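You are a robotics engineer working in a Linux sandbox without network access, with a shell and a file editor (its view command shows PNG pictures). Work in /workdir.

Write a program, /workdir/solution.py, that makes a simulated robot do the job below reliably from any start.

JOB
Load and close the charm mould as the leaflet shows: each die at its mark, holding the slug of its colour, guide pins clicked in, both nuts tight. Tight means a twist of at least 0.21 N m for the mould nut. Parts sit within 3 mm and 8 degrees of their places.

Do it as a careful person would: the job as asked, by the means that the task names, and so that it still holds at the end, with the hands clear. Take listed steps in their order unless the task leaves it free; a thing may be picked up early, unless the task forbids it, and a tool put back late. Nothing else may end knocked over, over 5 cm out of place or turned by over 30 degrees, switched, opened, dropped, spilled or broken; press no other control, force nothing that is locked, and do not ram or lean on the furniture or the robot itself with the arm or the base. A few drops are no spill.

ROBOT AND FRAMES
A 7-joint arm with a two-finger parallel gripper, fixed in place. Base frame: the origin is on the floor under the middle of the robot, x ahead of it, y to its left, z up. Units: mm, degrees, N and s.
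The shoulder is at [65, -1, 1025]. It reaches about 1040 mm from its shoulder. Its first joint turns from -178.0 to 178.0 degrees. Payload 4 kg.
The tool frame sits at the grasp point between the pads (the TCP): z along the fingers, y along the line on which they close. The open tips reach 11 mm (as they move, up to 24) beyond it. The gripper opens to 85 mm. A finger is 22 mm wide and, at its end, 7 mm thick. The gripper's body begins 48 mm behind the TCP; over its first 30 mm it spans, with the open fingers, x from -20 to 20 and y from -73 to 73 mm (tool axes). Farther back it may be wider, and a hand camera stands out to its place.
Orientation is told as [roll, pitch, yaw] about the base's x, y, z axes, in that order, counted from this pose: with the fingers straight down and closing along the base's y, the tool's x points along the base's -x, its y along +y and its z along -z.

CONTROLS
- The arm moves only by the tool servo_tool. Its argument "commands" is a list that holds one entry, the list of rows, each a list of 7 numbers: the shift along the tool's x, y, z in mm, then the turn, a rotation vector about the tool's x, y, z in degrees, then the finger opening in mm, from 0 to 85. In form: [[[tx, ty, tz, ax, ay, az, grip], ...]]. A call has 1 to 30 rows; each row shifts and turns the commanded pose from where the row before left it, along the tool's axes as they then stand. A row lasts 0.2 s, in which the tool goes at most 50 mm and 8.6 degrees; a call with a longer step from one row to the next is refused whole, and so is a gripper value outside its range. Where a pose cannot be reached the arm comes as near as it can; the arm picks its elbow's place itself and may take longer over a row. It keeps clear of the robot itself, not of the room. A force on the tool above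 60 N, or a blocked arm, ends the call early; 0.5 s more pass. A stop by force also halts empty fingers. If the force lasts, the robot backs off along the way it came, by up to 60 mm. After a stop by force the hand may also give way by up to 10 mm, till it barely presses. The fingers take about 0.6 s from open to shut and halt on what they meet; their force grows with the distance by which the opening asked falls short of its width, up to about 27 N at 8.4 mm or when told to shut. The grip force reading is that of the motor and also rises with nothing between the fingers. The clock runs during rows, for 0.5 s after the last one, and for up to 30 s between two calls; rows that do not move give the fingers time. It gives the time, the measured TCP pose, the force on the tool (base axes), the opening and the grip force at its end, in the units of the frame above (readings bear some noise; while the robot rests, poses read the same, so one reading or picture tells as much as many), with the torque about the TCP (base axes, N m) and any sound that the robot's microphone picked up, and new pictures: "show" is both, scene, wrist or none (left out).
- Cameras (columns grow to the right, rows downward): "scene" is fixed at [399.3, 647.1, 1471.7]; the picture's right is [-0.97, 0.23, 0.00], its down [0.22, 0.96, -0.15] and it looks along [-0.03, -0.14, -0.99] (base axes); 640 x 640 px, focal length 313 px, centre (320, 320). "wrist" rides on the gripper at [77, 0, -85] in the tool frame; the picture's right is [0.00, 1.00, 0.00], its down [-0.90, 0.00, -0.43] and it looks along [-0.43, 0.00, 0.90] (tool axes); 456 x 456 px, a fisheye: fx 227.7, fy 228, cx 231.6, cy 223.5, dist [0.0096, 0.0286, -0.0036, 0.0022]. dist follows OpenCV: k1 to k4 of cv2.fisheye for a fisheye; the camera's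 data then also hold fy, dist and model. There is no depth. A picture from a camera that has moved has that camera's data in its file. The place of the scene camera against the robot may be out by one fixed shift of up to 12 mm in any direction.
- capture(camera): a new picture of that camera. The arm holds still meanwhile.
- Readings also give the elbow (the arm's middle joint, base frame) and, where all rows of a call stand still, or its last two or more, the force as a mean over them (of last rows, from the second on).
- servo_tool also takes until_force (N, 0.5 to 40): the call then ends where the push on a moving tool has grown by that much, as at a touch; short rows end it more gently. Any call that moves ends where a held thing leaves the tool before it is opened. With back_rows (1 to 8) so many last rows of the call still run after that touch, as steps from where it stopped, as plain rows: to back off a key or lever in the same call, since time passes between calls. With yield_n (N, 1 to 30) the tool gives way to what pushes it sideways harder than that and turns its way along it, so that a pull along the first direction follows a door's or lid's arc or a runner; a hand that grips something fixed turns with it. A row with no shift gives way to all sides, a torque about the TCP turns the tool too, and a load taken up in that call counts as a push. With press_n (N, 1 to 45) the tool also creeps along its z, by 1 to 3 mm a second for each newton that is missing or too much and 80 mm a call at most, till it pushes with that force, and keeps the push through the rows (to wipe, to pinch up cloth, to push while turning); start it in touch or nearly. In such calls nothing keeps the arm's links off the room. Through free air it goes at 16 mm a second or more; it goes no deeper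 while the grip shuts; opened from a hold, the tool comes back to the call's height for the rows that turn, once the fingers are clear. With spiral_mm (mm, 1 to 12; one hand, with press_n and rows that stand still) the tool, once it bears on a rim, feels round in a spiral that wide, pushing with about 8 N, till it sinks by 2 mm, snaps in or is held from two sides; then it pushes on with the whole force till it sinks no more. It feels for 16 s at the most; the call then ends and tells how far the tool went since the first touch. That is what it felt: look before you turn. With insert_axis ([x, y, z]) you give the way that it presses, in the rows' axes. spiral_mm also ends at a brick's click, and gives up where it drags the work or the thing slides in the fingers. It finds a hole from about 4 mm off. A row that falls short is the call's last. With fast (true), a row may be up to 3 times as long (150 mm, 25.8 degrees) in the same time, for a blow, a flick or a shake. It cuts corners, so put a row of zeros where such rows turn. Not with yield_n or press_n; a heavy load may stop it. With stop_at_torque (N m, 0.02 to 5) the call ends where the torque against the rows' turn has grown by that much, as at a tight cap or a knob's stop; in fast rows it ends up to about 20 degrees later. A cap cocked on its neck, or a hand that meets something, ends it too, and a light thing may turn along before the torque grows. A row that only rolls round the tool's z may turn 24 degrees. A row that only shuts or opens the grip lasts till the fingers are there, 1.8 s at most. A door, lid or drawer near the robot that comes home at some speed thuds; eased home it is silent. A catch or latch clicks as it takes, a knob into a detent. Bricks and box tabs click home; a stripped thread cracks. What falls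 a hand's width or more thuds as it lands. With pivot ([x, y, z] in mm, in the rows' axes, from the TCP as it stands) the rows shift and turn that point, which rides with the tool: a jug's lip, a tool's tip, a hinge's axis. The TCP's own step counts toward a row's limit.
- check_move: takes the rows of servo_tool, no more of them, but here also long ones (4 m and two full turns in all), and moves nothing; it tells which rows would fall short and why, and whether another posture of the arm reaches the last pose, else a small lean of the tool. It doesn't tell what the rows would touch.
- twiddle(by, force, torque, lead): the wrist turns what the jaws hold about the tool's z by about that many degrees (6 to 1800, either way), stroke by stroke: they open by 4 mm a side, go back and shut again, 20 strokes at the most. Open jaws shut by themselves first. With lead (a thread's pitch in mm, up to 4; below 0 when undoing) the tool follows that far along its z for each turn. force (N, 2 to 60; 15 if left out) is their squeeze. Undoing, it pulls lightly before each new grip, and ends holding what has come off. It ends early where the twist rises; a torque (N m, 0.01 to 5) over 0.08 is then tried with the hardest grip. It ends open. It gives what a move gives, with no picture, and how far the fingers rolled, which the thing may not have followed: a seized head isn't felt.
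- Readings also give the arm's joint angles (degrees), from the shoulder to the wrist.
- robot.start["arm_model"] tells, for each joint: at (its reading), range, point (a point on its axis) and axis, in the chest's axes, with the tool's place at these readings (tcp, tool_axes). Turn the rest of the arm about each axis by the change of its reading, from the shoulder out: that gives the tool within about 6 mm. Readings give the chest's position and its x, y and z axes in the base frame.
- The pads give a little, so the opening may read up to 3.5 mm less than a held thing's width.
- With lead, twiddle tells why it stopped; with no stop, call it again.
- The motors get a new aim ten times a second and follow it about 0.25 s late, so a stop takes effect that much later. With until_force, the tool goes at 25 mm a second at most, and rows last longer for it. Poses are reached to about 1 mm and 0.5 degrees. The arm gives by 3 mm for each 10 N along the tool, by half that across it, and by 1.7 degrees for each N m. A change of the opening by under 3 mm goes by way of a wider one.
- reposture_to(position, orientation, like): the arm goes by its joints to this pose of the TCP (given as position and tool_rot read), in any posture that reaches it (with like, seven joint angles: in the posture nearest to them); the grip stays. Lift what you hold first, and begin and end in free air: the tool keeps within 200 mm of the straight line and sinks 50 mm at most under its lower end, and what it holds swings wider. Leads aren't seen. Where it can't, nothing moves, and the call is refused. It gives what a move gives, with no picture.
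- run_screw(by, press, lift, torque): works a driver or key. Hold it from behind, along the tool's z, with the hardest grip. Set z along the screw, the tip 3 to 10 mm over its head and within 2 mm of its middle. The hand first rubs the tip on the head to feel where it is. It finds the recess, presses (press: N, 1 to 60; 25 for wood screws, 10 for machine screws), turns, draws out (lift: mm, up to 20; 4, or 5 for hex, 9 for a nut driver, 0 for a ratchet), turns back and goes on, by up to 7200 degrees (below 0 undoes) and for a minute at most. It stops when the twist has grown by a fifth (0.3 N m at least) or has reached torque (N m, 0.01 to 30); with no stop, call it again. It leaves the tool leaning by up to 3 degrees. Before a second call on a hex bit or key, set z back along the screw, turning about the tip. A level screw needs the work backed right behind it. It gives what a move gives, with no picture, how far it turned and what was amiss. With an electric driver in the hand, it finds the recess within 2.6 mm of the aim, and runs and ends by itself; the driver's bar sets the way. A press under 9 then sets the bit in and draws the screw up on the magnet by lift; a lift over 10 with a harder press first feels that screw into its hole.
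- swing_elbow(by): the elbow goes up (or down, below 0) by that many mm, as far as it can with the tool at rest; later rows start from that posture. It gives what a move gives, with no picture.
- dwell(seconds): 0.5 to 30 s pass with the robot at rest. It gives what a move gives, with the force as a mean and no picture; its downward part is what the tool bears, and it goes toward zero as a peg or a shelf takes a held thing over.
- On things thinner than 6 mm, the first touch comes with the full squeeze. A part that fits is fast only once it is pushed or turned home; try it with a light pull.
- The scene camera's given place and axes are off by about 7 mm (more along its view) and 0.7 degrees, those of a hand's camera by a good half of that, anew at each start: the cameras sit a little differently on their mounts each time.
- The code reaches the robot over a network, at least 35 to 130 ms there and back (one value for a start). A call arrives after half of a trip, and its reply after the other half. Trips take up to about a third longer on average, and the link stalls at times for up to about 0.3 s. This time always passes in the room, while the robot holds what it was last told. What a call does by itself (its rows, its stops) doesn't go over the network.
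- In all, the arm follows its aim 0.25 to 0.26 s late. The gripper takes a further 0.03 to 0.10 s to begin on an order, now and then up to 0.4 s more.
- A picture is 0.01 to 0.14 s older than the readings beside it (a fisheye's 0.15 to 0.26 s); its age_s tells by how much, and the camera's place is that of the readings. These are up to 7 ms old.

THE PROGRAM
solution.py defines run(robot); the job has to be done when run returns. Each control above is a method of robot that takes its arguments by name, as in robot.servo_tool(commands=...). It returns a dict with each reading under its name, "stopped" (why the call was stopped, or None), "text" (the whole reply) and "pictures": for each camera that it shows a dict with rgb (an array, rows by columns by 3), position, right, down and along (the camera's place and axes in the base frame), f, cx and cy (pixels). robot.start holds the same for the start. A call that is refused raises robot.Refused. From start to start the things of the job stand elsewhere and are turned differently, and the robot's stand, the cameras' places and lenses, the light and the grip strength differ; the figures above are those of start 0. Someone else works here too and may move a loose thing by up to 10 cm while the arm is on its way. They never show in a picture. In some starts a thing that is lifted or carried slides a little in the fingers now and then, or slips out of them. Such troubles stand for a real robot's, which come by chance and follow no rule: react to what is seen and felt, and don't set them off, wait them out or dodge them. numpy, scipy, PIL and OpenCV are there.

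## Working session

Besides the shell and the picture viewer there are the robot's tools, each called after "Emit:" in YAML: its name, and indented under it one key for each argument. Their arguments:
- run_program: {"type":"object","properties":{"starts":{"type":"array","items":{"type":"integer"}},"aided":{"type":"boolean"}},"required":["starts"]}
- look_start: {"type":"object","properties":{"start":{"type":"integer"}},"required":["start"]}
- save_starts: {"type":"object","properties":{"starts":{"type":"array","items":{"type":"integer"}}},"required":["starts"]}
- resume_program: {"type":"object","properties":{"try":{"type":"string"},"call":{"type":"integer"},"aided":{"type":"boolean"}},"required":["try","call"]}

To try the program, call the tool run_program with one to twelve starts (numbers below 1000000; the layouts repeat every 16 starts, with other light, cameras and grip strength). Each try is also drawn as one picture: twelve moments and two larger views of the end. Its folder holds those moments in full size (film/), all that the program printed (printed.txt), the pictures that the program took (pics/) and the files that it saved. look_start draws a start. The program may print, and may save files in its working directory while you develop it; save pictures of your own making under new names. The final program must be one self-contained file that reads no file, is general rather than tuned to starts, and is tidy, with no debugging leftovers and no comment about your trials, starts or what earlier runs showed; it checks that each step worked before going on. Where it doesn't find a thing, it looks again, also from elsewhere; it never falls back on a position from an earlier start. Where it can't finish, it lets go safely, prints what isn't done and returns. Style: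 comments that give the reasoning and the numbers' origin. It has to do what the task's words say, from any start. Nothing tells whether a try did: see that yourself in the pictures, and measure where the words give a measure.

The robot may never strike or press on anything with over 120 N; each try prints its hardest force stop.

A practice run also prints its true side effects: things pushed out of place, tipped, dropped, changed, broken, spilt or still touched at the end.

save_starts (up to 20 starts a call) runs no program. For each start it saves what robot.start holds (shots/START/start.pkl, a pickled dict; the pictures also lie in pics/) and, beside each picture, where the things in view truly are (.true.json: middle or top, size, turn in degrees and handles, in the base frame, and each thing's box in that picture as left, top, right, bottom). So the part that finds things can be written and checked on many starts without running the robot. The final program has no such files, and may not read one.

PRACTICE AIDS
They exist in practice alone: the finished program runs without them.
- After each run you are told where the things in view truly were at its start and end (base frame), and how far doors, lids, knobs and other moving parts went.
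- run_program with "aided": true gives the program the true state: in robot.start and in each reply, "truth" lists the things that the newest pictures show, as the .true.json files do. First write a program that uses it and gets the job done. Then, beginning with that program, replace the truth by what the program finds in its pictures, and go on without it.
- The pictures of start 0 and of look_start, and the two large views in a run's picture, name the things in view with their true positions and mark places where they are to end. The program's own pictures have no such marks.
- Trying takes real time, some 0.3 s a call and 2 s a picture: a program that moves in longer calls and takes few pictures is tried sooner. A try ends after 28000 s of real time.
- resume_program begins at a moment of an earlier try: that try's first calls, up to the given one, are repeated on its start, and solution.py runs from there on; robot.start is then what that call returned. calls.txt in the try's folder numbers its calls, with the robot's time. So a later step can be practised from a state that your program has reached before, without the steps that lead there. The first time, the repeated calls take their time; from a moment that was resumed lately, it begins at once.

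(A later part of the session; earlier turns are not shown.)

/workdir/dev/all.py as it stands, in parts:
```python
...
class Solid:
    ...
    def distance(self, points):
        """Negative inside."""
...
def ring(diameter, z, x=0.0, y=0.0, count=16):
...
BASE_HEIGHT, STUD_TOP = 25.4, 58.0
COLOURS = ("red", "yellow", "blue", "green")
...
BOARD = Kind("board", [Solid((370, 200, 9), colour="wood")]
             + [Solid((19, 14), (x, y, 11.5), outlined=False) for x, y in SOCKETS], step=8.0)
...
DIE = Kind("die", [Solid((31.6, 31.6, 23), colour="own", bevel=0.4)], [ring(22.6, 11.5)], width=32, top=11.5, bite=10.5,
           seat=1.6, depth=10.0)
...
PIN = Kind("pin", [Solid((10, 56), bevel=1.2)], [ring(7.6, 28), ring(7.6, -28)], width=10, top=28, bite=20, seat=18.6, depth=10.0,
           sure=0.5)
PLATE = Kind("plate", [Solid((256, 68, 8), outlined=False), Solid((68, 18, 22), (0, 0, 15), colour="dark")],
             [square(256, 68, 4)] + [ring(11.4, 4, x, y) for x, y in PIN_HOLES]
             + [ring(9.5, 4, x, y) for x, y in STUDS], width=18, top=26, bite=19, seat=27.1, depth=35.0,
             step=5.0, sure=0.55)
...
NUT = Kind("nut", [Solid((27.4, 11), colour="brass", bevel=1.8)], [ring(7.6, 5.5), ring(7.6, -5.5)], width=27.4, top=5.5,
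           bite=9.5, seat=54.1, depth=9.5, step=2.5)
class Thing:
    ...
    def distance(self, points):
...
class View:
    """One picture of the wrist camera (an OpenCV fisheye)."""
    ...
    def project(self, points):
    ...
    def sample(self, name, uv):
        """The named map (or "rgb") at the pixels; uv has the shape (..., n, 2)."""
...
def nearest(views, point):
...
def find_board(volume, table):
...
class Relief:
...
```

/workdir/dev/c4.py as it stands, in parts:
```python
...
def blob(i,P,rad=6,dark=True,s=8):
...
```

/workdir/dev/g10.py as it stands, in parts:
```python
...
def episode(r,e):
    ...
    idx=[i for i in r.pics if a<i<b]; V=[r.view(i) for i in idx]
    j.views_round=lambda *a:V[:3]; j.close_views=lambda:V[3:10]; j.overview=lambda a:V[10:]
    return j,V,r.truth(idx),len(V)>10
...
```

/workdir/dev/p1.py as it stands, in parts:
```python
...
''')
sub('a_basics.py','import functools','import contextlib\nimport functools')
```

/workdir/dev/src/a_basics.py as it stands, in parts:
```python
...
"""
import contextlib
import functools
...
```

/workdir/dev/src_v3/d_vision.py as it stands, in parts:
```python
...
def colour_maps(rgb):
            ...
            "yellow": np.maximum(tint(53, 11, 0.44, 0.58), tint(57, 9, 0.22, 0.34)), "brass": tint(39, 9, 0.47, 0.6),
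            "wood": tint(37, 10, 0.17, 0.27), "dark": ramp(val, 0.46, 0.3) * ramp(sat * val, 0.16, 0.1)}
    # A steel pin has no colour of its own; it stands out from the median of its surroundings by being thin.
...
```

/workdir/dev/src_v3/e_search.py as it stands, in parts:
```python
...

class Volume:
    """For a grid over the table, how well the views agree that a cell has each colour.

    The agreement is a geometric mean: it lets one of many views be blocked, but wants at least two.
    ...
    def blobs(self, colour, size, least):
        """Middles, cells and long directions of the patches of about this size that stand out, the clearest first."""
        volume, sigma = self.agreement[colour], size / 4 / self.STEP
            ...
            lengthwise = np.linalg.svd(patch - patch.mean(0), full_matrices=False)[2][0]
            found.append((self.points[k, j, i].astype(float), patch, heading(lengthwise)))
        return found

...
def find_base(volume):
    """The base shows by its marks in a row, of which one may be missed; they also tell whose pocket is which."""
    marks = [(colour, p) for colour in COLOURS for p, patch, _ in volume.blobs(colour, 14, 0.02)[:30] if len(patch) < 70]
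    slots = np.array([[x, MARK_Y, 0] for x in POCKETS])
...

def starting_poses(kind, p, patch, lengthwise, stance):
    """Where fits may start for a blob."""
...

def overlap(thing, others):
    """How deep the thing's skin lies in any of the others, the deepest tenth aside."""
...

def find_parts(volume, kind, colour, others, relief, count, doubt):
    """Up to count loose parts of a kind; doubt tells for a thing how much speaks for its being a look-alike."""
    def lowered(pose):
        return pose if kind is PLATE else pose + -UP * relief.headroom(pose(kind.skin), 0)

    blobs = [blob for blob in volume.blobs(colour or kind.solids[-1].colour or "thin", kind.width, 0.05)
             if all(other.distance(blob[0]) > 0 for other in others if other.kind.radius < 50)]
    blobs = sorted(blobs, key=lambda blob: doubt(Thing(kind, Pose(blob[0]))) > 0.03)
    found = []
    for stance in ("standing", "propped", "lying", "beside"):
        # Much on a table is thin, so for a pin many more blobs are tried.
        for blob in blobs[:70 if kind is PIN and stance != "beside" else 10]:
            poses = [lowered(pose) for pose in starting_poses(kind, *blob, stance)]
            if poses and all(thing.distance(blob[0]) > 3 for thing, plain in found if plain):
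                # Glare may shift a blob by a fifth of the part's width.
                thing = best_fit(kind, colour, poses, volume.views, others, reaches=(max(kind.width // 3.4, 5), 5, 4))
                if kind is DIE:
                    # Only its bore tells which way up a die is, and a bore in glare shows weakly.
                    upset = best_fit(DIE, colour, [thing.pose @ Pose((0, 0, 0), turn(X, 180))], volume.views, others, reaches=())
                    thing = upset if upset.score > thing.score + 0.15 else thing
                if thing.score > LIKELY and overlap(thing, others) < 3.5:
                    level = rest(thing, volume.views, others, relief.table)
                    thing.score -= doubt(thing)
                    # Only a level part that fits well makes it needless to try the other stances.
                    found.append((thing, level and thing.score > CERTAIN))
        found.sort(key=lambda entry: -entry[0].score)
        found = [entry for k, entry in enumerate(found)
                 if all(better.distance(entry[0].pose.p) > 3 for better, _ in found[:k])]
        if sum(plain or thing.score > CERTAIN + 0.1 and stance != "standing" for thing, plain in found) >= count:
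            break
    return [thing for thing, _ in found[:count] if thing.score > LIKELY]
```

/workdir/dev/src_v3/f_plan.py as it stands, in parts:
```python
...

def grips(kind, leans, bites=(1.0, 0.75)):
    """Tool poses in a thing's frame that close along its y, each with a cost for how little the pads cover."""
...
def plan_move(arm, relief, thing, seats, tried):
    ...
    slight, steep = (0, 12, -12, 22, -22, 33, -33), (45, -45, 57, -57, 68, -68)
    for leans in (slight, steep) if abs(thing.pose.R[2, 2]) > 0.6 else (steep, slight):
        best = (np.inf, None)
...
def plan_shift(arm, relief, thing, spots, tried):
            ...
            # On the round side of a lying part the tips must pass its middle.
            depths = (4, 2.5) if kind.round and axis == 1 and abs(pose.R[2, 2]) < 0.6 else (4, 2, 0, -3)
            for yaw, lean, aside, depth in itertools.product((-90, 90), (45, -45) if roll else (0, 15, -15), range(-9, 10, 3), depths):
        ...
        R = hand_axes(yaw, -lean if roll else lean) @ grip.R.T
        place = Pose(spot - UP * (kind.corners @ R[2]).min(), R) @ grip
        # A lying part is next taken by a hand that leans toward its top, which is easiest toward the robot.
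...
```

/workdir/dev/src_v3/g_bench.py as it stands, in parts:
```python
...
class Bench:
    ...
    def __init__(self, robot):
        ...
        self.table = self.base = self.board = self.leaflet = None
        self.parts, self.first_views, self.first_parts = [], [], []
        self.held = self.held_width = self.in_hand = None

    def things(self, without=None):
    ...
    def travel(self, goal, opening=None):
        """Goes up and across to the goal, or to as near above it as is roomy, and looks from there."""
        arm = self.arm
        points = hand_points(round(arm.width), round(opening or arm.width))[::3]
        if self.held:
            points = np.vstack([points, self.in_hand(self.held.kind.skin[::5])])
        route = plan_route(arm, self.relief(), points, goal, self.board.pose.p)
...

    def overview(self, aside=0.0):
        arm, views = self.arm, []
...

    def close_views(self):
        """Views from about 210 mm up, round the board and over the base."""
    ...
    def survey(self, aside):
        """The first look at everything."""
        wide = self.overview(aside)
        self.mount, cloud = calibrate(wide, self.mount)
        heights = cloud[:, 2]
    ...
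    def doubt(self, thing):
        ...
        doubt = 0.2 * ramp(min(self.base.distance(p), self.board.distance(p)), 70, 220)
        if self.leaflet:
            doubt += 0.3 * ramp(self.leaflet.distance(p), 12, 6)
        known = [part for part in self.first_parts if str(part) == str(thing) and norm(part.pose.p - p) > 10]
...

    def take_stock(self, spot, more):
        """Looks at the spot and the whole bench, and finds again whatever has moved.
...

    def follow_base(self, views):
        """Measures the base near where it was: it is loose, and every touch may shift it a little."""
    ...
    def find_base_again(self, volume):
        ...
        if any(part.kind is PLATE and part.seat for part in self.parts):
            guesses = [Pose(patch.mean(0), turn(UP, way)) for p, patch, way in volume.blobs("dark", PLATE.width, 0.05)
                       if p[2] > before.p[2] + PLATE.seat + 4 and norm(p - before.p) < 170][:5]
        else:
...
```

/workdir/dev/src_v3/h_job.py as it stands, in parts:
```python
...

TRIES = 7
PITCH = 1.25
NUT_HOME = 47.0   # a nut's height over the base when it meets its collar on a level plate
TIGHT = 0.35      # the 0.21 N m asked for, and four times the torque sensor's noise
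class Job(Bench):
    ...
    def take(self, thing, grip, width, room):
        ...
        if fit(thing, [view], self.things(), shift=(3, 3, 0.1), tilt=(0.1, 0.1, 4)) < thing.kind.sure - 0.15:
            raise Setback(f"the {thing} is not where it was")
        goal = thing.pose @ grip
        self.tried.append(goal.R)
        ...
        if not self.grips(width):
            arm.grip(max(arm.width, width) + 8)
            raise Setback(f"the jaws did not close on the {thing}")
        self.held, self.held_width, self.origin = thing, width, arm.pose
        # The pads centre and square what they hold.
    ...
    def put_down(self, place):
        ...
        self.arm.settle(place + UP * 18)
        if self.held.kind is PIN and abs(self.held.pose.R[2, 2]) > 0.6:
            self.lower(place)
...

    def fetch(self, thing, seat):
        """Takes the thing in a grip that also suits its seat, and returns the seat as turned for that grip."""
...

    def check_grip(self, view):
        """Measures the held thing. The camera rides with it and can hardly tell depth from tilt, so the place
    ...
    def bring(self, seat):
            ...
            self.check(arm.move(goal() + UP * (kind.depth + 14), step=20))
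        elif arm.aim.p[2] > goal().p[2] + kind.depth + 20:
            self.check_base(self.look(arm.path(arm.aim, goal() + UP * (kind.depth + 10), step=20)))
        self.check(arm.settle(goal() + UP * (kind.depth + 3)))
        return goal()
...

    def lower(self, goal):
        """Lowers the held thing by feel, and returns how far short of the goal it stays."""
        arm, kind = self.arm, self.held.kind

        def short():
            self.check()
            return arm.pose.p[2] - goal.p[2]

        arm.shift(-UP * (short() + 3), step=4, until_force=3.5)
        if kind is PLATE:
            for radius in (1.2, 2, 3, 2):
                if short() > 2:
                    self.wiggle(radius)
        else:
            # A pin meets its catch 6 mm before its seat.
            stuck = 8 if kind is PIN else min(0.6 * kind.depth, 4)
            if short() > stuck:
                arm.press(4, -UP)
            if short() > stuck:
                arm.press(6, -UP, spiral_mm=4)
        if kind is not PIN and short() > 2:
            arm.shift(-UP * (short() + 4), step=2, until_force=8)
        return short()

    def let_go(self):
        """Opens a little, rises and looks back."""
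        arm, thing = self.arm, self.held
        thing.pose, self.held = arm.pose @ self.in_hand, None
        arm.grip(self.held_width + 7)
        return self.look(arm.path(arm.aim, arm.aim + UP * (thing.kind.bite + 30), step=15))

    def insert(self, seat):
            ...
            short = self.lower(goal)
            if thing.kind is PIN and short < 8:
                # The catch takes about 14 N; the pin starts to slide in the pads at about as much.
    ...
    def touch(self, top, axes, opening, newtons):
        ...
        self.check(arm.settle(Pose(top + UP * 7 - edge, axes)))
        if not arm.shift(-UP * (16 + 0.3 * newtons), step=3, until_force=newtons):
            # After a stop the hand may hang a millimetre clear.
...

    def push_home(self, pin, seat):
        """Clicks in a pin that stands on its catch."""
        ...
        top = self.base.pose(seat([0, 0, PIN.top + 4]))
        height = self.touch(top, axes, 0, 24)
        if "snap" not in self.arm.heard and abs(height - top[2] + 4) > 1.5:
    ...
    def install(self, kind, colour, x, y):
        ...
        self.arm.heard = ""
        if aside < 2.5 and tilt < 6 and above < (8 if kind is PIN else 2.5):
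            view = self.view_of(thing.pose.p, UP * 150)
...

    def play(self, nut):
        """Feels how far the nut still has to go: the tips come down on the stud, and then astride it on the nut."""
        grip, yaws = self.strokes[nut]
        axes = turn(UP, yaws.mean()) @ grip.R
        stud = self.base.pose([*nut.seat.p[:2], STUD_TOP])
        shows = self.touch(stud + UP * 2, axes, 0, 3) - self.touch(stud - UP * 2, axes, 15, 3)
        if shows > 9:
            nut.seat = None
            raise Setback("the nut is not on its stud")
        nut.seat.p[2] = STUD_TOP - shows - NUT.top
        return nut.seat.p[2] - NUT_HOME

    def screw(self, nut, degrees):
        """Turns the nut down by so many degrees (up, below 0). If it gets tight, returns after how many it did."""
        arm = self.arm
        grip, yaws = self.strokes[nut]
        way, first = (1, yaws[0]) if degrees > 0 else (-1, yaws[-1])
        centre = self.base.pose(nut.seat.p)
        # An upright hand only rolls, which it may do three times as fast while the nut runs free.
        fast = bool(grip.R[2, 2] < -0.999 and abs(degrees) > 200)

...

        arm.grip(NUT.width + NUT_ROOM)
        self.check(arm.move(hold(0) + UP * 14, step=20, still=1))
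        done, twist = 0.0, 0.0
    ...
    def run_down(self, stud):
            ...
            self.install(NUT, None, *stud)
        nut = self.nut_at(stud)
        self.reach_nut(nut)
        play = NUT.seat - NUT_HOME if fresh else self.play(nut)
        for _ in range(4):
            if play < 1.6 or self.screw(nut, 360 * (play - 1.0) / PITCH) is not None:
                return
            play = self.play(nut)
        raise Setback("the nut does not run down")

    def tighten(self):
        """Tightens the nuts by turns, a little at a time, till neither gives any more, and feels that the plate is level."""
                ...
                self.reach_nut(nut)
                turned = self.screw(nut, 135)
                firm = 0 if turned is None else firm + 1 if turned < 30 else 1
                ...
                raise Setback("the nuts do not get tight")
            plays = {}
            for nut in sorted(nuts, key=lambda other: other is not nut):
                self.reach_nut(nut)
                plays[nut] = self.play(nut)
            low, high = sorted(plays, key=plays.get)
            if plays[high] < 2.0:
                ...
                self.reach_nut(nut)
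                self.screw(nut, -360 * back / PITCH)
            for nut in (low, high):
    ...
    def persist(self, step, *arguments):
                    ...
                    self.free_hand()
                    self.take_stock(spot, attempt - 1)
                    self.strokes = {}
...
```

```bash
cd /workdir/dev; python3 - <<'E'
from lib import *
r=Run('015_start82')
print([(i,l['reply']['stopped']) for i,l in enumerate(r.log) if l['call']=='servo_tool' and 'spiral_mm' in l['args']])
E
cat > p2.py <<'E'
from ed import *
sub('e_search.py','''        """Middles, cells and long directions of the patches of about this size that stand out, the clearest first."""''','''        """The patches of about this size that stand out, the clearest first."""''')
sub('e_search.py','''            found.append((self.points[k, j, i].astype(float), patch, heading(lengthwise)))
''','''            found.append(Blob(self.points[k, j, i].astype(float), patch, heading(lengthwise), bump[k, j, i]))
''')
sub('e_search.py','''

class Volume:''','''Blob = collections.namedtuple("Blob", "p cells lengthwise strength")


class Volume:''')
sub('a_basics.py','import contextlib','import collections\nimport contextlib')
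sub('e_search.py','''marks = [(colour, p) for colour in COLOURS for p, patch, _ in volume.blobs(colour, 14, 0.02)[:30] if len(patch) < 70]''','''marks = [(colour, blob.p) for colour in COLOURS for blob in volume.blobs(colour, 14, 0.02)[:30] if len(blob.cells) < 70]''')
sub('g_bench.py','''            guesses = [Pose(patch.mean(0), turn(UP, way)) for p, patch, way in volume.blobs("dark", PLATE.width, 0.05)
                       if p[2] > before.p[2] + PLATE.seat + 4 and norm(p - before.p) < 170][:5]''','''            guesses = [Pose(blob.cells.mean(0), turn(UP, blob.lengthwise)) for blob in volume.blobs("dark", PLATE.width, 0.05)
                       if blob.p[2] > before.p[2] + PLATE.seat + 4 and norm(blob.p - before.p) < 170][:5]''')
between('e_search.py','def starting_poses(','def overlap(','''def lying_pins(volume, table):
    """Poses at which the views agree on streaks of a pin's size, the clearest first: steel has no colour to go by."""
    step, found = 1.5, []
    low, high = volume.points[0, 0, 0], volume.points[0, -1, -1]
    grid = np.dstack(np.meshgrid(np.arange(low[0], high[0], step), np.arange(low[1], high[1], step), 0.0)).astype(np.float32)
    window = np.dstack(np.mgrid[-32:33, -32:33][::-1]) * step
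    # It lies on the table, the board, the loose plate or the base.
    for floor in (0, 9, 17, BASE_HEIGHT):
        grid[..., 2] = table + floor + PIN.width / 2
        streaks, total = 0, 0.3
        for view in volume.views:
            uv = view.project(grid)
            flat = np.sqrt(np.abs(view.sample("rgb", uv)))
            slope = (cv2.Sobel(flat, -1, 1, 0) + 1j * cv2.Sobel(flat, -1, 0, 1)) / 8
            weight = (view.sample("clear", uv) > 0.99) * (200 / np.maximum(norm(grid - view.camera.p), 200)) ** 2
            # Squared as complex numbers, opposite slopes add up; those of wood grain stay under 0.025.
            streaks = streaks + weight * (slope ** 2).sum(-1) / ((np.abs(slope) ** 2).sum(-1) + 0.025 ** 2)
            total = total + weight
        for way in range(0, 180, 10):
            long, wide = np.abs(window @ turn(UP, way)[:2, :2]).transpose(2, 0, 1)
            on, beyond, beside = (long < 25) & (wide < 6), (np.abs(long - 40) < 8) & (wide < 6), (long < 25) & (np.abs(wide - 11) < 3)
            match = cv2.filter2D(np.float32(-(streaks / total * np.exp(-2j * np.radians(way))).real), -1,
                                 on / on.sum() - 0.7 * beyond / beyond.sum() - 0.2 * beside / beside.sum())
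            found += [(match[j, i], Pose(grid[j, i], turn(UP, way) @ turn(Y, 90)))
                      for j, i in np.argwhere((match > 0.2) & (match == cv2.dilate(match, np.ones((15, 15)))))]
    poses = [pose for _, pose in sorted(found, key=lambda entry: -entry[0])[:400]]
    return [pose for k, pose in enumerate(poses) if all(norm((pose.p - better.p)[:2]) > 10 for better in poses[:k])]


def starting_poses(kind, blob, stance):
    """Where fits may start for a blob."""
    if kind in (PLATE, PIN) and stance != "standing":
        return []
    if kind is PLATE:
        return [Pose(blob.cells.mean(0) - UP * z, turn(UP, blob.lengthwise)) for z in (10, 18) if len(blob.cells) > 60]
    if stance == "lying":
        return [Pose(blob.p, turn(UP, yaw) @ turn(Y, 90)) for yaw in range(0, 180 if kind.round else 360, 30)]
    places, tips, yaws = [blob.p], [np.eye(3)], [0] if kind.round else (0, 22, 45, 67)
    if stance == "beside":
        # A shadow or glare may draw a blob aside.
        places, yaws = blob.p + ring(14, 0, count=6)[1:], yaws[::2]
    if stance == "propped":
        tips = [turn(turn(UP, way) @ X, 20) for way in (0, 90, 180, 270)]
    return [Pose(place, tip @ turn(UP, yaw)) for place in places for tip in tips for yaw in yaws]


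''')
between('e_search.py','def find_parts(',None,'''def find_parts(volume, kind, colour, others, relief, count, doubt):
    """Up to count loose parts of a kind; doubt tells for a thing how much speaks for its being a look-alike."""
    def gap(pose):
        return relief.headroom(pose(kind.skin), 0)

    def promise(blob):
        spread = len(blob.cells) * (volume.STEP / kind.width) ** 2
        return blob.strength * np.exp(-5 * doubt(Thing(kind, Pose(blob.p)))) / (10 + spread)

    def starts(stance):
        if kind is PIN and stance == "lying":
            return [[pose] for pose in lying_pins(volume, relief.table)[:20]]
        return [[pose if kind is PLATE else pose + -UP * gap(pose) for pose in starting_poses(kind, blob, stance)] for blob in blobs]

    blobs = sorted((blob for blob in volume.blobs(colour or kind.solids[-1].colour or "thin", kind.width, 0.05)
                    if all(other.distance(blob.p) > 0 for other in others if other.kind.radius < 50)), key=promise)[:-13:-1]
    found = []
    for stance in ("standing", "propped", "lying", "beside"):
        for poses in starts(stance):
            if poses and all(thing.distance(poses[0].p) > 3 for thing, plain in found if plain):
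                # Glare may shift a blob by a fifth of the part's width.
                thing = best_fit(kind, colour, poses, volume.views, others, reaches=(max(kind.width // 3.4, 5), 5, 4))
                if kind is DIE:
                    # Only its bore tells which way up a die is, and a bore in glare shows weakly.
                    upset = best_fit(DIE, colour, [thing.pose @ Pose((0, 0, 0), turn(X, 180))], volume.views, others, reaches=())
                    thing = upset if upset.score > thing.score + 0.15 else thing
                sunk = relief.table - thing.pose(kind.corners)[:, 2].min()
                if thing.score > LIKELY and max(overlap(thing, others), sunk) < 3.5:
                    level = rest(thing, volume.views, others, relief.table)
                    thing.score -= doubt(thing) + 0.1 * ramp(gap(thing.pose), 5, 12)
                    # Only a level part that fits well makes it needless to try the other stances.
                    found.append((thing, level and thing.score > CERTAIN))
        found.sort(key=lambda entry: -entry[0].score)
        found = [entry for k, entry in enumerate(found)
                 if all(better.distance(entry[0].pose.p) > 3 for better, _ in found[:k])]
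        if sum(plain or thing.score > CERTAIN + 0.1 and stance != "standing" for thing, plain in found) >= count:
            break
    return [thing for thing, _ in found[:count] if thing.score > LIKELY]


''')
E
python3 p2.py; cat g8.py
```

```text
[(225, None), (241, None), (506, 'stopped in row 3: it sank and bears again, or is held from two sides; the commanded pose is now the measured one')]
from lib import *
import resource
for name in sys.argv[1:]:
    r=Run(name); r.mount=r.m0; V=r.survey(); T=r.truth([i for i in r.pics if i<r.states[0]])
    class R: start=r.log[0]['reply']
    j=Job(R); t0=time.process_time(); j.overview=lambda a:V[:7]; j.close_views=lambda:V[7:]; j.survey(0)
    def err(th): return min([norm(o.pose.p-th.pose.p) for o in T if o.kind is th.kind and (th.kind is not DIE or o.colour==th.colour)],default=-1)
    print(name,f'{time.process_time()-t0:.0f}s {resource.getrusage(0).ru_maxrss>>10}MB table {j.table:.1f} lf {j.leaflet and round(j.leaflet.score,2)} n={len(j.parts)}',' '.join(f'{t.kind.name[:3]}{t.score*100:.0f}'+(f'/ERR{err(t):.0f}' if err(t)>2.5 else '')+(f'/t{angle(t.pose.R[:,2],UP):.0f}' if angle(t.pose.R[:,2],UP)>1 else '') for t in [j.base]+j.parts))
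```

```bash
cd /workdir/dev; python3 dg.py 015_start82 221 244 | cut -c1-170; sed -i 's/"dark": ramp(val, 0.46, 0.3)/"dark": ramp(val, 0.52, 0.2)/' src/d_vision.py; (for n in 013_start48 013_start50 013_start53 013_start54 013_start56 013_start62 014_start64 014_start66 014_start69; do echo $n; done | xargs -P2 -n1 python3 g8.py) 2>&1 | cut -c1-220
```

```text
 [221] 450.3 2 [272.6,778.5,895.4] [-0.3,22.0,-106.4] F [0.7,0.7,-0.7] w 19.7 
 [222] 451.2 2 [273.6,779.7,894.1] [-0.3,21.9,-106.4] F [-0.3,0.3,-1.6] w 19.7 
 [223] 452.4 9 {uf3.5} [273.4,780.2,891.4] [-0.3,22.0,-106.4] F [-0.1,-0.1,-0.3] w 19.7 {STOP3 f} 
 [224] 453.5 3 {press_n: 4} [273.1,780.0,890.7] [-0.3,22.0,-106.4] F [-0.53,-1.52,3.01] w 19.7 
 [225] 472.5 3 {press_n: 6,spiral_mm: 4} [273.1,776.8,864.0] [-0.5,23.8,-107.3] F [0.21,-0.85,4.99] w 18.4 {went: [-0.2,-3.4,-1.0]} 
< lower cpu 0.04 short -1.0
 [226] 473.8 1 [273.3,776.6,863.9] [-0.5,23.8,-107.3] F [-0.1,0.09,0.06] w 26.8 
 [227] 475.4 5 [272.9,774.1,895.3] [-0.7,23.0,-107.3] F [-0.27,-0.13,0.2] w 26.8 PIC
 base 0.85 [-0.32 0.23 0. ] err[-1.1 0.7 -0.1] tilt 0/0 yaw-0.3
< confirm cpu 0.07 off 1.0 1.1 0.4
 [228] 477.6 1 [272.6,774.7,903.5] [-0.7,23.0,-107.3] F [-0.2,0.4,-1.0] w 26.8 
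 [229] 482.2 20 [522.1,203.1,866.6] [-0.1,-11.8,-127.5] F [-0.15,-0.27,0.0] w 30.6 PIC
 hover collar 0.88 moved [-0.55 -0.26 0.01] err[-0.4 0.7 -0.2] tilt 0/0
 [230] 483.6 4 [519.6,206.3,825.5] [-0.2,-12.0,-127.0] F [0.4,-0.9,0.3] w 30.6 
 [231] 484.6 2 [521.0,206.9,823.5] [-0.2,-12.0,-127.0] F [0.8,0.4,-1.0] w 30.6 
 [232] 486.0 2 {uf5} [521.5,206.7,807.5] [-0.2,-12.0,-127.0] F [-0.2,1.0,-0.7] w 30.6 
 [233] 487.0 1 [521.5,206.8,807.7] [-0.2,-12.0,-127.0] F [0.07,-0.21,0.27] w 18.2 
 [234] 488.1 3 [520.7,205.6,830.1] [-0.1,-12.0,-127.0] F [0.4,0.3,0.5] w 18.2 
< fetch cpu 1.49 lean 12
 [235] 489.1 2 [521.0,206.0,866.9] [-0.2,-12.0,-127.0] F [-0.1,-0.6,-0.8] w 18.2 
 [236] 493.3 18 [133.1,602.2,905.9] [0.1,-11.9,-136.3] F [-0.16,0.4,-0.25] w 18.2 PIC
 grip collar [-0.04 -0.02 -0.02] [ 0. -0. 0.] err[-0.5 -0.4 0. ] tilt 0/0
 base 0.76 [ 1.12 -0.18 0. ] err[ 0.1 0.6 -0.1] tilt 0/0 yaw-0.3
 [237] 494.5 2 [134.8,602.3,893.8] [0.1,-11.9,-136.3] F [0.4,0.2,-0.7] w 18.2 
 [238] 495.4 2 [135.4,603.2,893.7] [0.1,-11.9,-136.3] F [-0.4,-0.5,-0.5] w 18.2 
 [239] 497.0 9 {uf3.5} [135.3,603.3,882.7] [0.2,-11.9,-136.4] F [1.0,-2.3,0.6] w 18.2 {STOP5 f} 
 [240] 498.2 3 {press_n: 4} [135.5,603.3,879.8] [0.3,-12.0,-136.4] F [0.51,-3.63,0.97] w 18.2 
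 [241] 517.7 3 {press_n: 6,spiral_mm: 4} [136.1,602.6,863.7] [-0.2,-11.9,-136.8] F [1.1,-1.3,4.95] w 18.2 {went: [0.6,-0.8,-0.4]} 
< lower cpu 0.05 short -0.6
 [242] 519.1 1 [135.7,602.6,863.2] [-0.2,-11.9,-136.8] F [0.16,-0.27,0.32] w 26.7 
 [243] 520.7 5 [138.8,605.9,896.7] [-0.3,-11.4,-136.8] F [0.19,0.23,0.16] w 26.7 PIC
 base 0.71 [-0.14 -0.07 0.03] err[-0.1 0.5 -0.1] tilt 0/0 yaw0.1
< confirm cpu 0.08 off 0.6 0.5 0.2
 [244] 524.0 1 [138.1,605.0,904.0] [-0.3,-11.4,-136.8] F [-0.6,0.2,0.6] w 26.7 
013_start50 46s 416MB table 780.3 lf 0.51 n=15 bas81 pin79 pin78 pla67 die82 die84 die85 die76 slu84 slu82 slu84 slu83 nut84 nut83 col92 col79
013_start48 59s 397MB table 779.0 lf 0.58 n=15 bas83 pin81 pin73 pla67 die76 die78 die87 die67 slu87 slu83 slu86 slu82 nut81 nut81 col93 col89
013_start53 68s 414MB table 780.1 lf 0.62 n=15 bas82 pin82 pin70 pla68 die87 die80/t19 die87 die78 slu91 slu85 slu90 slu86 nut76 nut66 col95 col95
013_start54 63s 396MB table 780.2 lf 0.79 n=15 bas88 pin80 pin80 pla71 die88 die87 die90/t19 die89 slu88 slu87 slu85 slu82 nut90 nut85 col90 col88/t90
013_start62 44s 418MB table 779.1 lf 0.73 n=15 bas82 pin73 pin71 pla68 die82 die78 die83 die72 slu79 slu76 slu78 slu69 nut87 nut80 col84 col81
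013_start56 74s 415MB table 779.6 lf 0.78 n=15 bas83 pin81 pin78/t1 pla70 die84 die85 die87/t23 die83 slu80 slu85 slu80 slu76 nut79 nut76/t26 col92 col87
014_start64 62s 412MB table 780.2 lf 0.77 n=15 bas82 pin80 pin75 pla71 die82 die76 die88 die63 slu82 slu83 slu82 slu74 nut83 nut83 col94 col89
014_start66 45s 464MB table 779.7 lf 0.58 n=15 bas84 pin81 pin78 pla68 die87 die86 die85 die76 slu86 slu83 slu84 slu82 nut83 nut78 col91 col86
014_start69 78s 480MB table 779.9 lf 0.59 n=15 bas80 pin79/t1 pin70/t1 pla63 die79 die70/t20 die84 die71 slu89 slu83 slu87 slu83 nut74 nut71 col92 col88
```

```bash
cd /workdir/dev; cat > p3.py <<'E'
from ed import *
# ---- bench
sub('g_bench.py','''        self.parts, self.first_views, self.first_parts = [], [], []
''','''        self.parts, self.first_views, self.first_parts = [], [], []
        self.let_downs = []   # places where a part was thought to be and could not be taken
''')
between('g_bench.py','    def overview(','    def close_views(','''    def overview(self, stations, aside):
        arm, views = self.arm, []
        arm.opening = 6.0
        for bearing, distance, yaw, lean, tilt in stations:
            bearing += aside
            p = arm.shoulder + distance * turn(UP, bearing) @ X
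            R = turn(turn(UP, bearing + 20) @ -Y, tilt) @ hand_axes(bearing + yaw, lean)
            arm.square_elbow()
            arm.move(Pose([*p[:2], OVERVIEW_HEIGHT], R), still=2, show="wrist")
            if arm.reply["pictures"]:
                views.append(View(arm.reply, self.mount))
        return views

''')
sub('g_bench.py','''        wide = self.overview(aside)
''','''        self.arm.shift(UP * max(OVERVIEW_HEIGHT - self.arm.aim.p[2], 1))
        wide = self.overview(OVERVIEW, aside)
''')
sub('g_bench.py','''        if self.leaflet:
            doubt +=''','''        doubt += 0.05 * sum(norm(p - place) < 12 for place in self.let_downs)
        if self.leaflet:
            doubt +=''')
between('g_bench.py','    def take_stock(','    def follow_base(','''    def take_stock(self, spot, attempt):
        """Looks at the spot and the whole bench, at each attempt from other sides, and finds again whatever has moved."""
        ways = 70 * attempt + np.array([-100, 100, 180])
        views = self.views_round(spot, 170, ways) + self.close_views()
        volume = self.volume(views)
        if not self.follow_base(views):
            self.find_base_again(volume)
        if fit(self.board, views, self.things(), shift=(9, 9, 0.1), tilt=(0.05, 0.05, 3)) < 0.25:
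            way, self.board = self.board.pose.R[:, 0], find_board(volume, self.table)
            self.board.pose = max(alike(BOARD, self.board.pose), key=lambda pose: pose.R[:, 0] @ way)
        for part in [part for part in self.parts if not part.seat]:
            fit(part, nearest(views, part.pose.p), self.things(), shift=(3, 3, 3), tilt=(5, 5, 5), reaches=(4, 3, 2))
            # A pin's outline fits nearly as well anywhere along its axis, so it is always sought anew.
            if part.score < part.kind.sure or part.kind is PIN:
                self.parts.remove(part)
            else:
                rest(part, views, self.things(), self.table)
        # What is missing or fits poorly is sought again, with views from farther out and from close by.
        known, spots = list(self.parts), [spot]
        self.search(volume)
        for wider in (True, False):
            poor = [part for part in self.parts if part not in known and part.score < part.kind.sure + 0.1]
            unseen = [part.pose.p for part in poor if norm((spots - part.pose.p)[:, :2]).min() > 40]
            wider &= bool(poor) or len(self.parts) < sum(KIT.values())
            if wider:
                middle = self.board.pose.p
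                self.travel(Pose([*middle[:2], OVERVIEW_HEIGHT], hand_axes(self.arm.bearing(middle) - 120)))
                views += self.overview(OVERVIEW[2:], 8.0 * (attempt % 3 - 1))
            for place in unseen[:2]:
                with contextlib.suppress(Setback):
                    spots.append(place)
                    views += self.views_round(place, 150, ways)
            if wider or unseen:
                self.parts = [part for part in self.parts if part not in poor]
                self.search(self.volume(views))

''')
# ---- job
sub('h_job.py','TRIES = 7','TRIES = 8')
sub('h_job.py','NUT_HOME = 47.0 ','NUT_HOME = 46.8 ')
sub('h_job.py','''            raise Setback(f"the {thing} is not where it was")
''','''            self.let_downs.append(thing.pose.p)
            raise Setback(f"the {thing} is not where it was")
''')
sub('h_job.py','''            arm.grip(max(arm.width, width) + 8)
''','''            arm.grip(max(arm.width, width) + 8)
            self.let_downs.append(thing.pose.p)
''')
between('h_job.py','    def fetch(','    def check_grip(','''    def set_aside(self, thing, relief):
        """Moves an awkward part to where the board is roomiest, and if it lies, stands it up there if it can."""
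        kind = thing.kind
        spots = [self.board.pose((x, y, 4.5)) for x in range(-140, 91, 33) for y in (-50, 0, 50)]
        others = [other for other in self.things(thing) if other is not self.board]
        spots = sorted(spots, key=lambda spot: -min(other.distance(spot) for other in others))[:4]
        # Let go 25 degrees short of upright, a squat part drops onto its foot, and the hand need not lean so far.
        stands = [resting(kind, spot, turn(UP, yaw) @ turn(Y, tip)) for spot in spots for yaw in range(0, 360, 30) for tip in (-25, 25)]
        plan = lies(thing) and kind is not PIN and plan_move(self.arm, relief, thing, stands, self.tried)
        if plan:
            thing.pose, grip, stand = plan
            width, place = kind.width, stand @ grip
        else:
            grip, width, place = plan_shift(self.arm, relief, thing, spots, self.tried)
        self.take(thing, grip, width, room=11 if plan else 8)
        self.put_down(place)
        raise Setback(f"the {thing} had to be set aside first")

    def fetch(self, thing, seat):
        """Takes the thing in a grip that also suits its seat, and returns the seat as turned for that grip."""
        relief, seats = self.relief(thing), alike(thing.kind, self.base.pose @ seat)
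        # A pin cannot be stood up first, so it goes from lying straight into its hole.
        plan = (thing.kind is PIN or not lies(thing)) and plan_move(self.arm, relief, thing, seats, self.tried)
        if not plan:
            self.set_aside(thing, relief)
        thing.pose, grip, seat = plan
        self.take(thing, grip, thing.kind.width, room=11)
        return self.base.pose.inverse @ seat

''')
sub('h_job.py','''        elif arm.aim.p[2] > goal().p[2] + kind.depth + 20:
            self.check_base(self.look(arm.path(arm.aim, goal() + UP * (kind.depth + 10), step=20)))
''','''        elif arm.aim.p[2] > goal().p[2] + kind.depth + 20 and goal()(LENS)[2] > self.base.pose.p[2] + 70:
            # A nearer look is truer, unless a steep lean brings the camera down to a grazing angle.
            self.check_base(self.look(arm.path(arm.aim, goal() + UP * (kind.depth + 10), step=20)))
''')
between('h_job.py','    def lower(','    def let_go(','''    def lower(self, goal):
        """Lowers the held thing by feel, and returns how far short of the goal it stays."""
        arm, kind = self.arm, self.held.kind

        def short():
            self.check()
            return arm.pose.p[2] - goal.p[2]

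        def sink(newtons):
            arm.shift(-UP * (short() + 3), step=4, until_force=newtons)

        sink(3.5)
        if kind is PLATE:
            for radius in (1.2, 2, 3, 2):
                if short() > 2:
                    self.wiggle(radius)
        else:
            on_rim = CATCH + 2 if kind is PIN else 0.6 * kind.depth
            if short() > on_rim:
                # A near miss slides in over the chamfers.
                arm.press(6, -UP)
                sink(3.5)
            # A pin that has only slid up between the pads would topple when let go.
            if short() > on_rim and not arm.feel_for_hole() and kind is PIN:
                return kind.depth
        if kind is not PIN and short() > 2:
            sink(8)
        return short()

''')
sub('h_job.py','if thing.kind is PIN and short < 8:','if thing.kind is PIN and short < CATCH + 2:')
sub('h_job.py','above < (8 if kind is PIN else 2.5)','above < (CATCH + 2 if kind is PIN else 2.5)')
sub('h_job.py','''PITCH = 1.25
''','''CATCH = 6.0       # how far over its seat a pin meets its catch
PITCH = 1.25
''')
between('h_job.py','        if not arm.shift(-UP * (16 + 0.3 * newtons)','    def push_home(','''        if not arm.shift(-UP * 18, step=3, until_force=3):
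            arm.press(newtons, -UP)
        height = arm.pose.p[2] + edge[2]
        # Stretched out, the arm gives by up to 1 mm a newton.
        self.check(arm.move(Pose(top + UP * (7 + newtons) - edge, axes), step=15))
        return height

''')
sub('h_job.py','self.touch(top, axes, 0, 24)','self.touch(top, axes, 0, 22)')
between('h_job.py','    def play(','    def screw(','''    def play(self, nut):
        """Feels how far the nut still has to go: the tips come down on the stud, and then astride it on the nut.

        A tip that catches on the stud makes the nut seem high, so a height above the counted one is felt again.
        """
        heights = []
        while len(heights) < 2 and min(heights, default=np.inf) > nut.seat.p[2] + 0.8:
            self.reach_nut(nut)
            grip, yaws = self.strokes[nut]
            axes = turn(UP, yaws.mean()) @ grip.R
            stud = self.base.pose([*nut.seat.p[:2], STUD_TOP])
            shows = self.touch(stud + UP * 2, axes, 0, 3) - self.touch(stud - UP * 2, axes, 18, 3)
            heights.append(STUD_TOP - shows - NUT.top)
        if min(heights) < NUT_HOME - 4:
            nut.seat = None
            raise Setback("the nut is not on its stud")
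        nut.seat.p[2] = min(heights)
        return nut.seat.p[2] - NUT_HOME

''')
sub('h_job.py','''        arm = self.arm
        grip, yaws = self.strokes[nut]
        way, first''','''        arm = self.arm
        self.reach_nut(nut)
        grip, yaws = self.strokes[nut]
        way, first''')
sub('h_job.py','''        arm.grip(NUT.width + NUT_ROOM)
        self.check(arm.move(hold(0) + UP * 14, step=20, still=1))''','''        self.check(arm.move(hold(0) + UP * 14, step=20, still=1))''')
between('h_job.py','        nut = self.nut_at(stud)\n        self.reach_nut(nut)','    def tighten(','''        nut = self.nut_at(stud)
        play = NUT.seat - NUT_HOME if fresh else self.play(nut)
        for _ in range(4):
            if -0.4 < play < 1.7 or self.screw(nut, 360 * (play - 0.8) / PITCH) is not None:
                return
            play = self.play(nut)
        raise Setback("the nut does not run down")

''')
sub('h_job.py','''                self.reach_nut(nut)
                turned = self.screw(nut, 135)''','''                turned = self.screw(nut, 135)''')
sub('h_job.py','''            plays = {}
            for nut in sorted(nuts, key=lambda other: other is not nut):
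                self.reach_nut(nut)
                plays[nut] = self.play(nut)
''','''            plays = {nut: self.play(nut) for nut in nuts}
''')
sub('h_job.py','''                self.reach_nut(nut)
                self.screw(nut, -360''','''                self.screw(nut, -360''')
sub('h_job.py','self.take_stock(spot, attempt - 1)','self.take_stock(spot, attempt - 1)')
# ---- plan
sub('f_plan.py','''def grips(kind, leans''','''def lies(thing):
    return abs(thing.pose.R[2, 2]) < 0.6


def resting(kind, spot, R):
    """The pose with these axes in which a thing has its lowest point at the spot's height."""
    return Pose(spot - UP * (kind.corners @ R[2]).min(), R)


def grips(kind, leans''')
sub('f_plan.py','for leans in (slight, steep) if abs(thing.pose.R[2, 2]) > 0.6 else (steep, slight):','for leans in (steep, slight) if lies(thing) else (slight, steep):')
sub('f_plan.py','if kind.round and axis == 1 and abs(pose.R[2, 2]) < 0.6 else','if kind.round and axis == 1 and lies(thing) else')
sub('f_plan.py','place = Pose(spot - UP * (kind.corners @ R[2]).min(), R) @ grip','place = resting(kind, spot, R) @ grip')
sub('h_job.py','if self.held.kind is PIN and abs(self.held.pose.R[2, 2]) > 0.6:','if self.held.kind is PIN and not lies(self.held):')
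E
python3 p3.py
sed -i 's/j.overview=lambda a:V\[10:\]/j.overview=lambda *a:V[10:]; j.travel=lambda *a,**k:None/' g10.py
sed -i 's/j.overview=lambda a:V\[:7\]/j.arm.shift=lambda *a:None; j.overview=lambda *a:V[:7]/' g8.py
(for n in 015_start91:{0,1,2,3,4,5,6,7,8,9} 015_start94:{0,1,2,3} 014_start78:{0,1,2,3} 014_start69:{0,1,2,3} ; do echo $n; done | xargs -P2 -n1 python3 g10.py) 2>&1 | cut -c1-220
```

```text
015_start91 0 10 6s n=15 bas80 pla80 die90/t14 die75 die83/t19 slu88 slu81 slu86 slu80 nut77 nut75 col72 col80 pin80 pin77/t1
015_start91 1 10 7s n=15 bas80 pla80 slu86 slu83 nut80 nut82 col85 col80 pin79/t1 pin76 slu81
015_start91 2 10 6s n=15 bas85 pla72 slu84 slu84 nut81 nut83 col83 col82 pin79 pin78/t1
015_start91 4 10 41s n=14 bas70 nut79 nut80
015_start91 3 10 68s n=15 bas75 nut81 nut78 col79 col54/ERR266/t79
015_start91 5 17 18s n=15 bas80 nut84 nut81 col75
015_start91 7 17 17s n=15 bas76 nut80 nut79 col73
015_start91 6 17 28s n=15 bas80 nut81 nut80 col76
015_start91 9 17 7s n=15 bas77 nut79 nut77 col80
015_start94 0 10 20s n=15 bas81 pla76 nut89 nut78 col85 col87 pin65/t90
015_start91 8 17 42s n=14 bas75 nut80 nut77
015_start94 1 17 20s n=15 bas77 pla77 nut88 nut84 col86 col90 pin72/ERR270/t73
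015_start94 2 17 19s n=15 bas81 pla74 nut77 nut73 col76 col78 pin67/ERR202/t90
014_start78 0 10 12s n=15 bas78 pla75 die86 die77 slu90 slu79 slu88 slu77 nut91 nut83 col87 col87 pin80 pin78 die85
015_start94 3 17 20s n=15 bas80 pla73 nut90 nut81 col81 col84 pin68/ERR419/t90
014_start78 1 17 9s n=15 bas79 pla80 die91 die83 slu91 slu89 slu90 slu84 nut92 nut88 col91 col92 pin85 pin82/t1 die87
014_start78 2 10 12s n=15 bas83 pla80 die83 slu90 slu87 slu89 slu84 nut89 nut85 col91 col92 pin83 pin82 die88
014_start69 0 10 8s n=15 bas81 pla70 slu81 slu84 nut80 nut75 col90 col93 pin82/t1 pin62 slu79
014_start69 1 17 8s n=15 bas80 pla69 slu87 slu84 nut82 nut72 col95 col91 pin80/t1 pin61/t1 slu82
014_start78 3 10 31s n=15 bas84 pla77 nut87 nut79 col82 col84 pin55/ERR161
014_start69 2 10 9s n=15 bas78 pla71 nut81 nut75 col93 col90 pin77 pin80
014_start69 3 10 7s n=15 bas74 nut78 nut81
```

```bash
cd /workdir/dev; cat > w8.py <<'E'
from v2 import *
rows=[]
for name,e in (('015_start94',1),('015_start94',2),('015_start94',3),('014_start78',3)):
    r=Run(name); j,V,T,more=episode(r,e); V=V[:10]
    p=[t for t in T if t.kind is PIN and 45<t.tilt<135][0].pose.p
    j.parts=[t for t in j.parts if t.seat or t.kind is not PIN]; j.follow_base(V)
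    vol=j.volume(V); out=[]
    print(name,e,'first pins',[(str(t),t.pose.p.round()) for t in j.first_parts if t.kind is PIN],[ (t.pose.p.round(),bool(t.seat)) for t in j.parts if t.kind is PIN])
    for k,pose in enumerate(lying_pins(vol,j.table)[:20]):
        t=best_fit(PIN,None,[pose],V,j.things(),reaches=(5,5,4))
        if t.score>0.45 or norm(t.pose.p-p)<8:
            s=t.score; ov=overlap(t,j.things()); lv=rest(t,V,j.things(),j.table)
            print('  ',k,t.pose.p.round(),f'tilt {angle(t.pose.R[:,2],UP):.0f} s {s:.2f}->{t.score:.2f} doubt {j.doubt(t):.2f} ov {ov:.1f}','TRUE' if norm(t.pose.p-p)<8 else ''); out.append(t)
    out.sort(key=lambda t:-t.score)
    for t in (out+out+out)[:4]:
        v=min([v for v in V if v.sample('clear',v.project(t.pose.p[None]))[0]>.99],key=lambda v:norm(v.camera.p-t.pose.p)); rows.append(draw(v,[t],3,(t.pose.p,45),others=[]))
sheet(rows,4)
E
python3 w8.py
```

```text
015_start94 1 first pins [('pin', array([602., 198., 817.])), ('pin', array([639., 237., 816.]))] [(array([273., 608., 823.]), True)]
   0 [197. 424. 809.] tilt 90 s 0.62->0.57 doubt 0.00 ov -0.2 TRUE
   1 [492. 358. 812.] tilt 90 s 0.55->0.45 doubt 0.00 ov 5.8 
   3 [589. 275. 797.] tilt 90 s 0.68->0.66 doubt 0.00 ov 1.7 
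   5 [532. 450. 780.] tilt 90 s 0.75->0.45 doubt 0.40 ov -25.5 
   6 [401. 454. 796.] tilt 75 s 0.57->0.57 doubt 0.03 ov -0.7 
   8 [230. 396. 798.] tilt 79 s 0.63->0.63 doubt 0.00 ov 11.2 
   11 [484. 453. 780.] tilt 90 s 0.72->0.53 doubt 0.32 ov -12.9 
   13 [228. 519. 808.] tilt 90 s 0.52->0.55 doubt 0.38 ov 5.9 
   15 [466. 401. 795.] tilt 74 s 0.71->0.71 doubt 0.00 ov 2.4 
   19 [277. 739. 791.] tilt 90 s 0.73->0.65 doubt 0.45 ov -88.2 
015_start94 2 first pins [('pin', array([602., 198., 817.])), ('pin', array([639., 237., 816.]))] [(array([274., 607., 823.]), True)]
   1 [719. 399. 790.] tilt 90 s 0.47->0.42 doubt 0.49 ov -119.4 
   2 [589. 275. 797.] tilt 90 s 0.53->0.54 doubt 0.00 ov 2.2 
   4 [535. 450. 777.] tilt 90 s 0.68->0.47 doubt 0.40 ov -25.6 
   5 [198. 424. 808.] tilt 90 s 0.76->0.67 doubt 0.00 ov 1.4 TRUE
   7 [748. 377. 789.] tilt 90 s 0.48->0.42 doubt 0.46 ov -123.5 
   8 [772. 433. 787.] tilt 90 s 0.48->0.41 doubt 0.58 ov -178.1 
   11 [772. 435. 786.] tilt 90 s 0.52->0.42 doubt 0.58 ov -180.4 
   12 [402. 455. 793.] tilt 90 s 0.74->0.70 doubt 0.00 ov -0.5 
   13 [491. 448. 778.] tilt 90 s 0.66->0.52 doubt 0.38 ov -13.5 
   14 [772. 431. 784.] tilt 90 s 0.46->0.45 doubt 0.57 ov -180.7 
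   17 [748. 456. 788.] tilt 90 s 0.47->0.47 doubt 0.58 ov -180.3 
   19 [747. 463. 787.] tilt 90 s 0.63->0.62 doubt 0.58 ov -182.5 
015_start94 3 first pins [('pin', array([602., 198., 817.])), ('pin', array([639., 237., 816.]))] [(array([274., 607., 823.]), True)]
   0 [491. 358. 812.] tilt 90 s 0.47->0.44 doubt 0.00 ov 6.5 
   1 [198. 424. 810.] tilt 90 s 0.65->0.64 doubt 0.00 ov -0.6 TRUE
   3 [591. 274. 793.] tilt 90 s 0.60->0.56 doubt 0.24 ov -0.2 
   4 [231. 733. 795.] tilt 90 s 0.59->0.60 doubt 0.43 ov -84.9 
   5 [532. 450. 781.] tilt 90 s 0.64->0.45 doubt 0.40 ov -25.4 
   7 [231. 722. 798.] tilt 90 s 0.47->0.45 doubt 0.42 ov -70.8 
   9 [402. 456. 793.] tilt 90 s 0.71->0.66 doubt 0.00 ov -0.3 
   11 [492. 444. 781.] tilt 90 s 0.73->0.53 doubt 0.36 ov -11.9 
   19 [230. 743. 789.] tilt 90 s 0.53->0.54 doubt 0.45 ov -96.7 
014_start78 3 first pins [('pin', array([641., 237., 816.])), ('pin', array([602., 197., 817.]))] [(array([274., 607., 824.]), True)]
   0 [482. 263. 794.] tilt 90 s 0.51->0.50 doubt 0.00 ov -1.2 TRUE
   2 [591. 274. 794.] tilt 90 s 0.68->0.57 doubt 0.19 ov -0.0 
   3 [270. 705. 816.] tilt 90 s 0.70->0.65 doubt 0.40 ov -54.5 
   4 [533. 448. 784.] tilt 90 s 0.78->0.43 doubt 0.40 ov -25.2 
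   5 [464. 402. 800.] tilt 75 s 0.47->0.47 doubt 0.00 ov 3.0 
   8 [250. 506. 802.] tilt 90 s 0.49->0.46 doubt 0.03 ov 7.1 
   9 [489. 449. 780.] tilt 90 s 0.71->0.49 doubt 0.40 ov -13.3 
   10 [406. 459. 794.] tilt 90 s 0.73->0.70 doubt 0.21 ov -0.1 
   12 [219. 471. 808.] tilt 90 s 0.47->0.47 doubt 0.40 ov 5.7 
   13 [227. 520. 807.] tilt 90 s 0.51->0.48 doubt 0.40 ov 6.9 
   17 [234. 565. 810.] tilt 90 s 0.47->0.45 doubt 0.40 ov 5.3 
```

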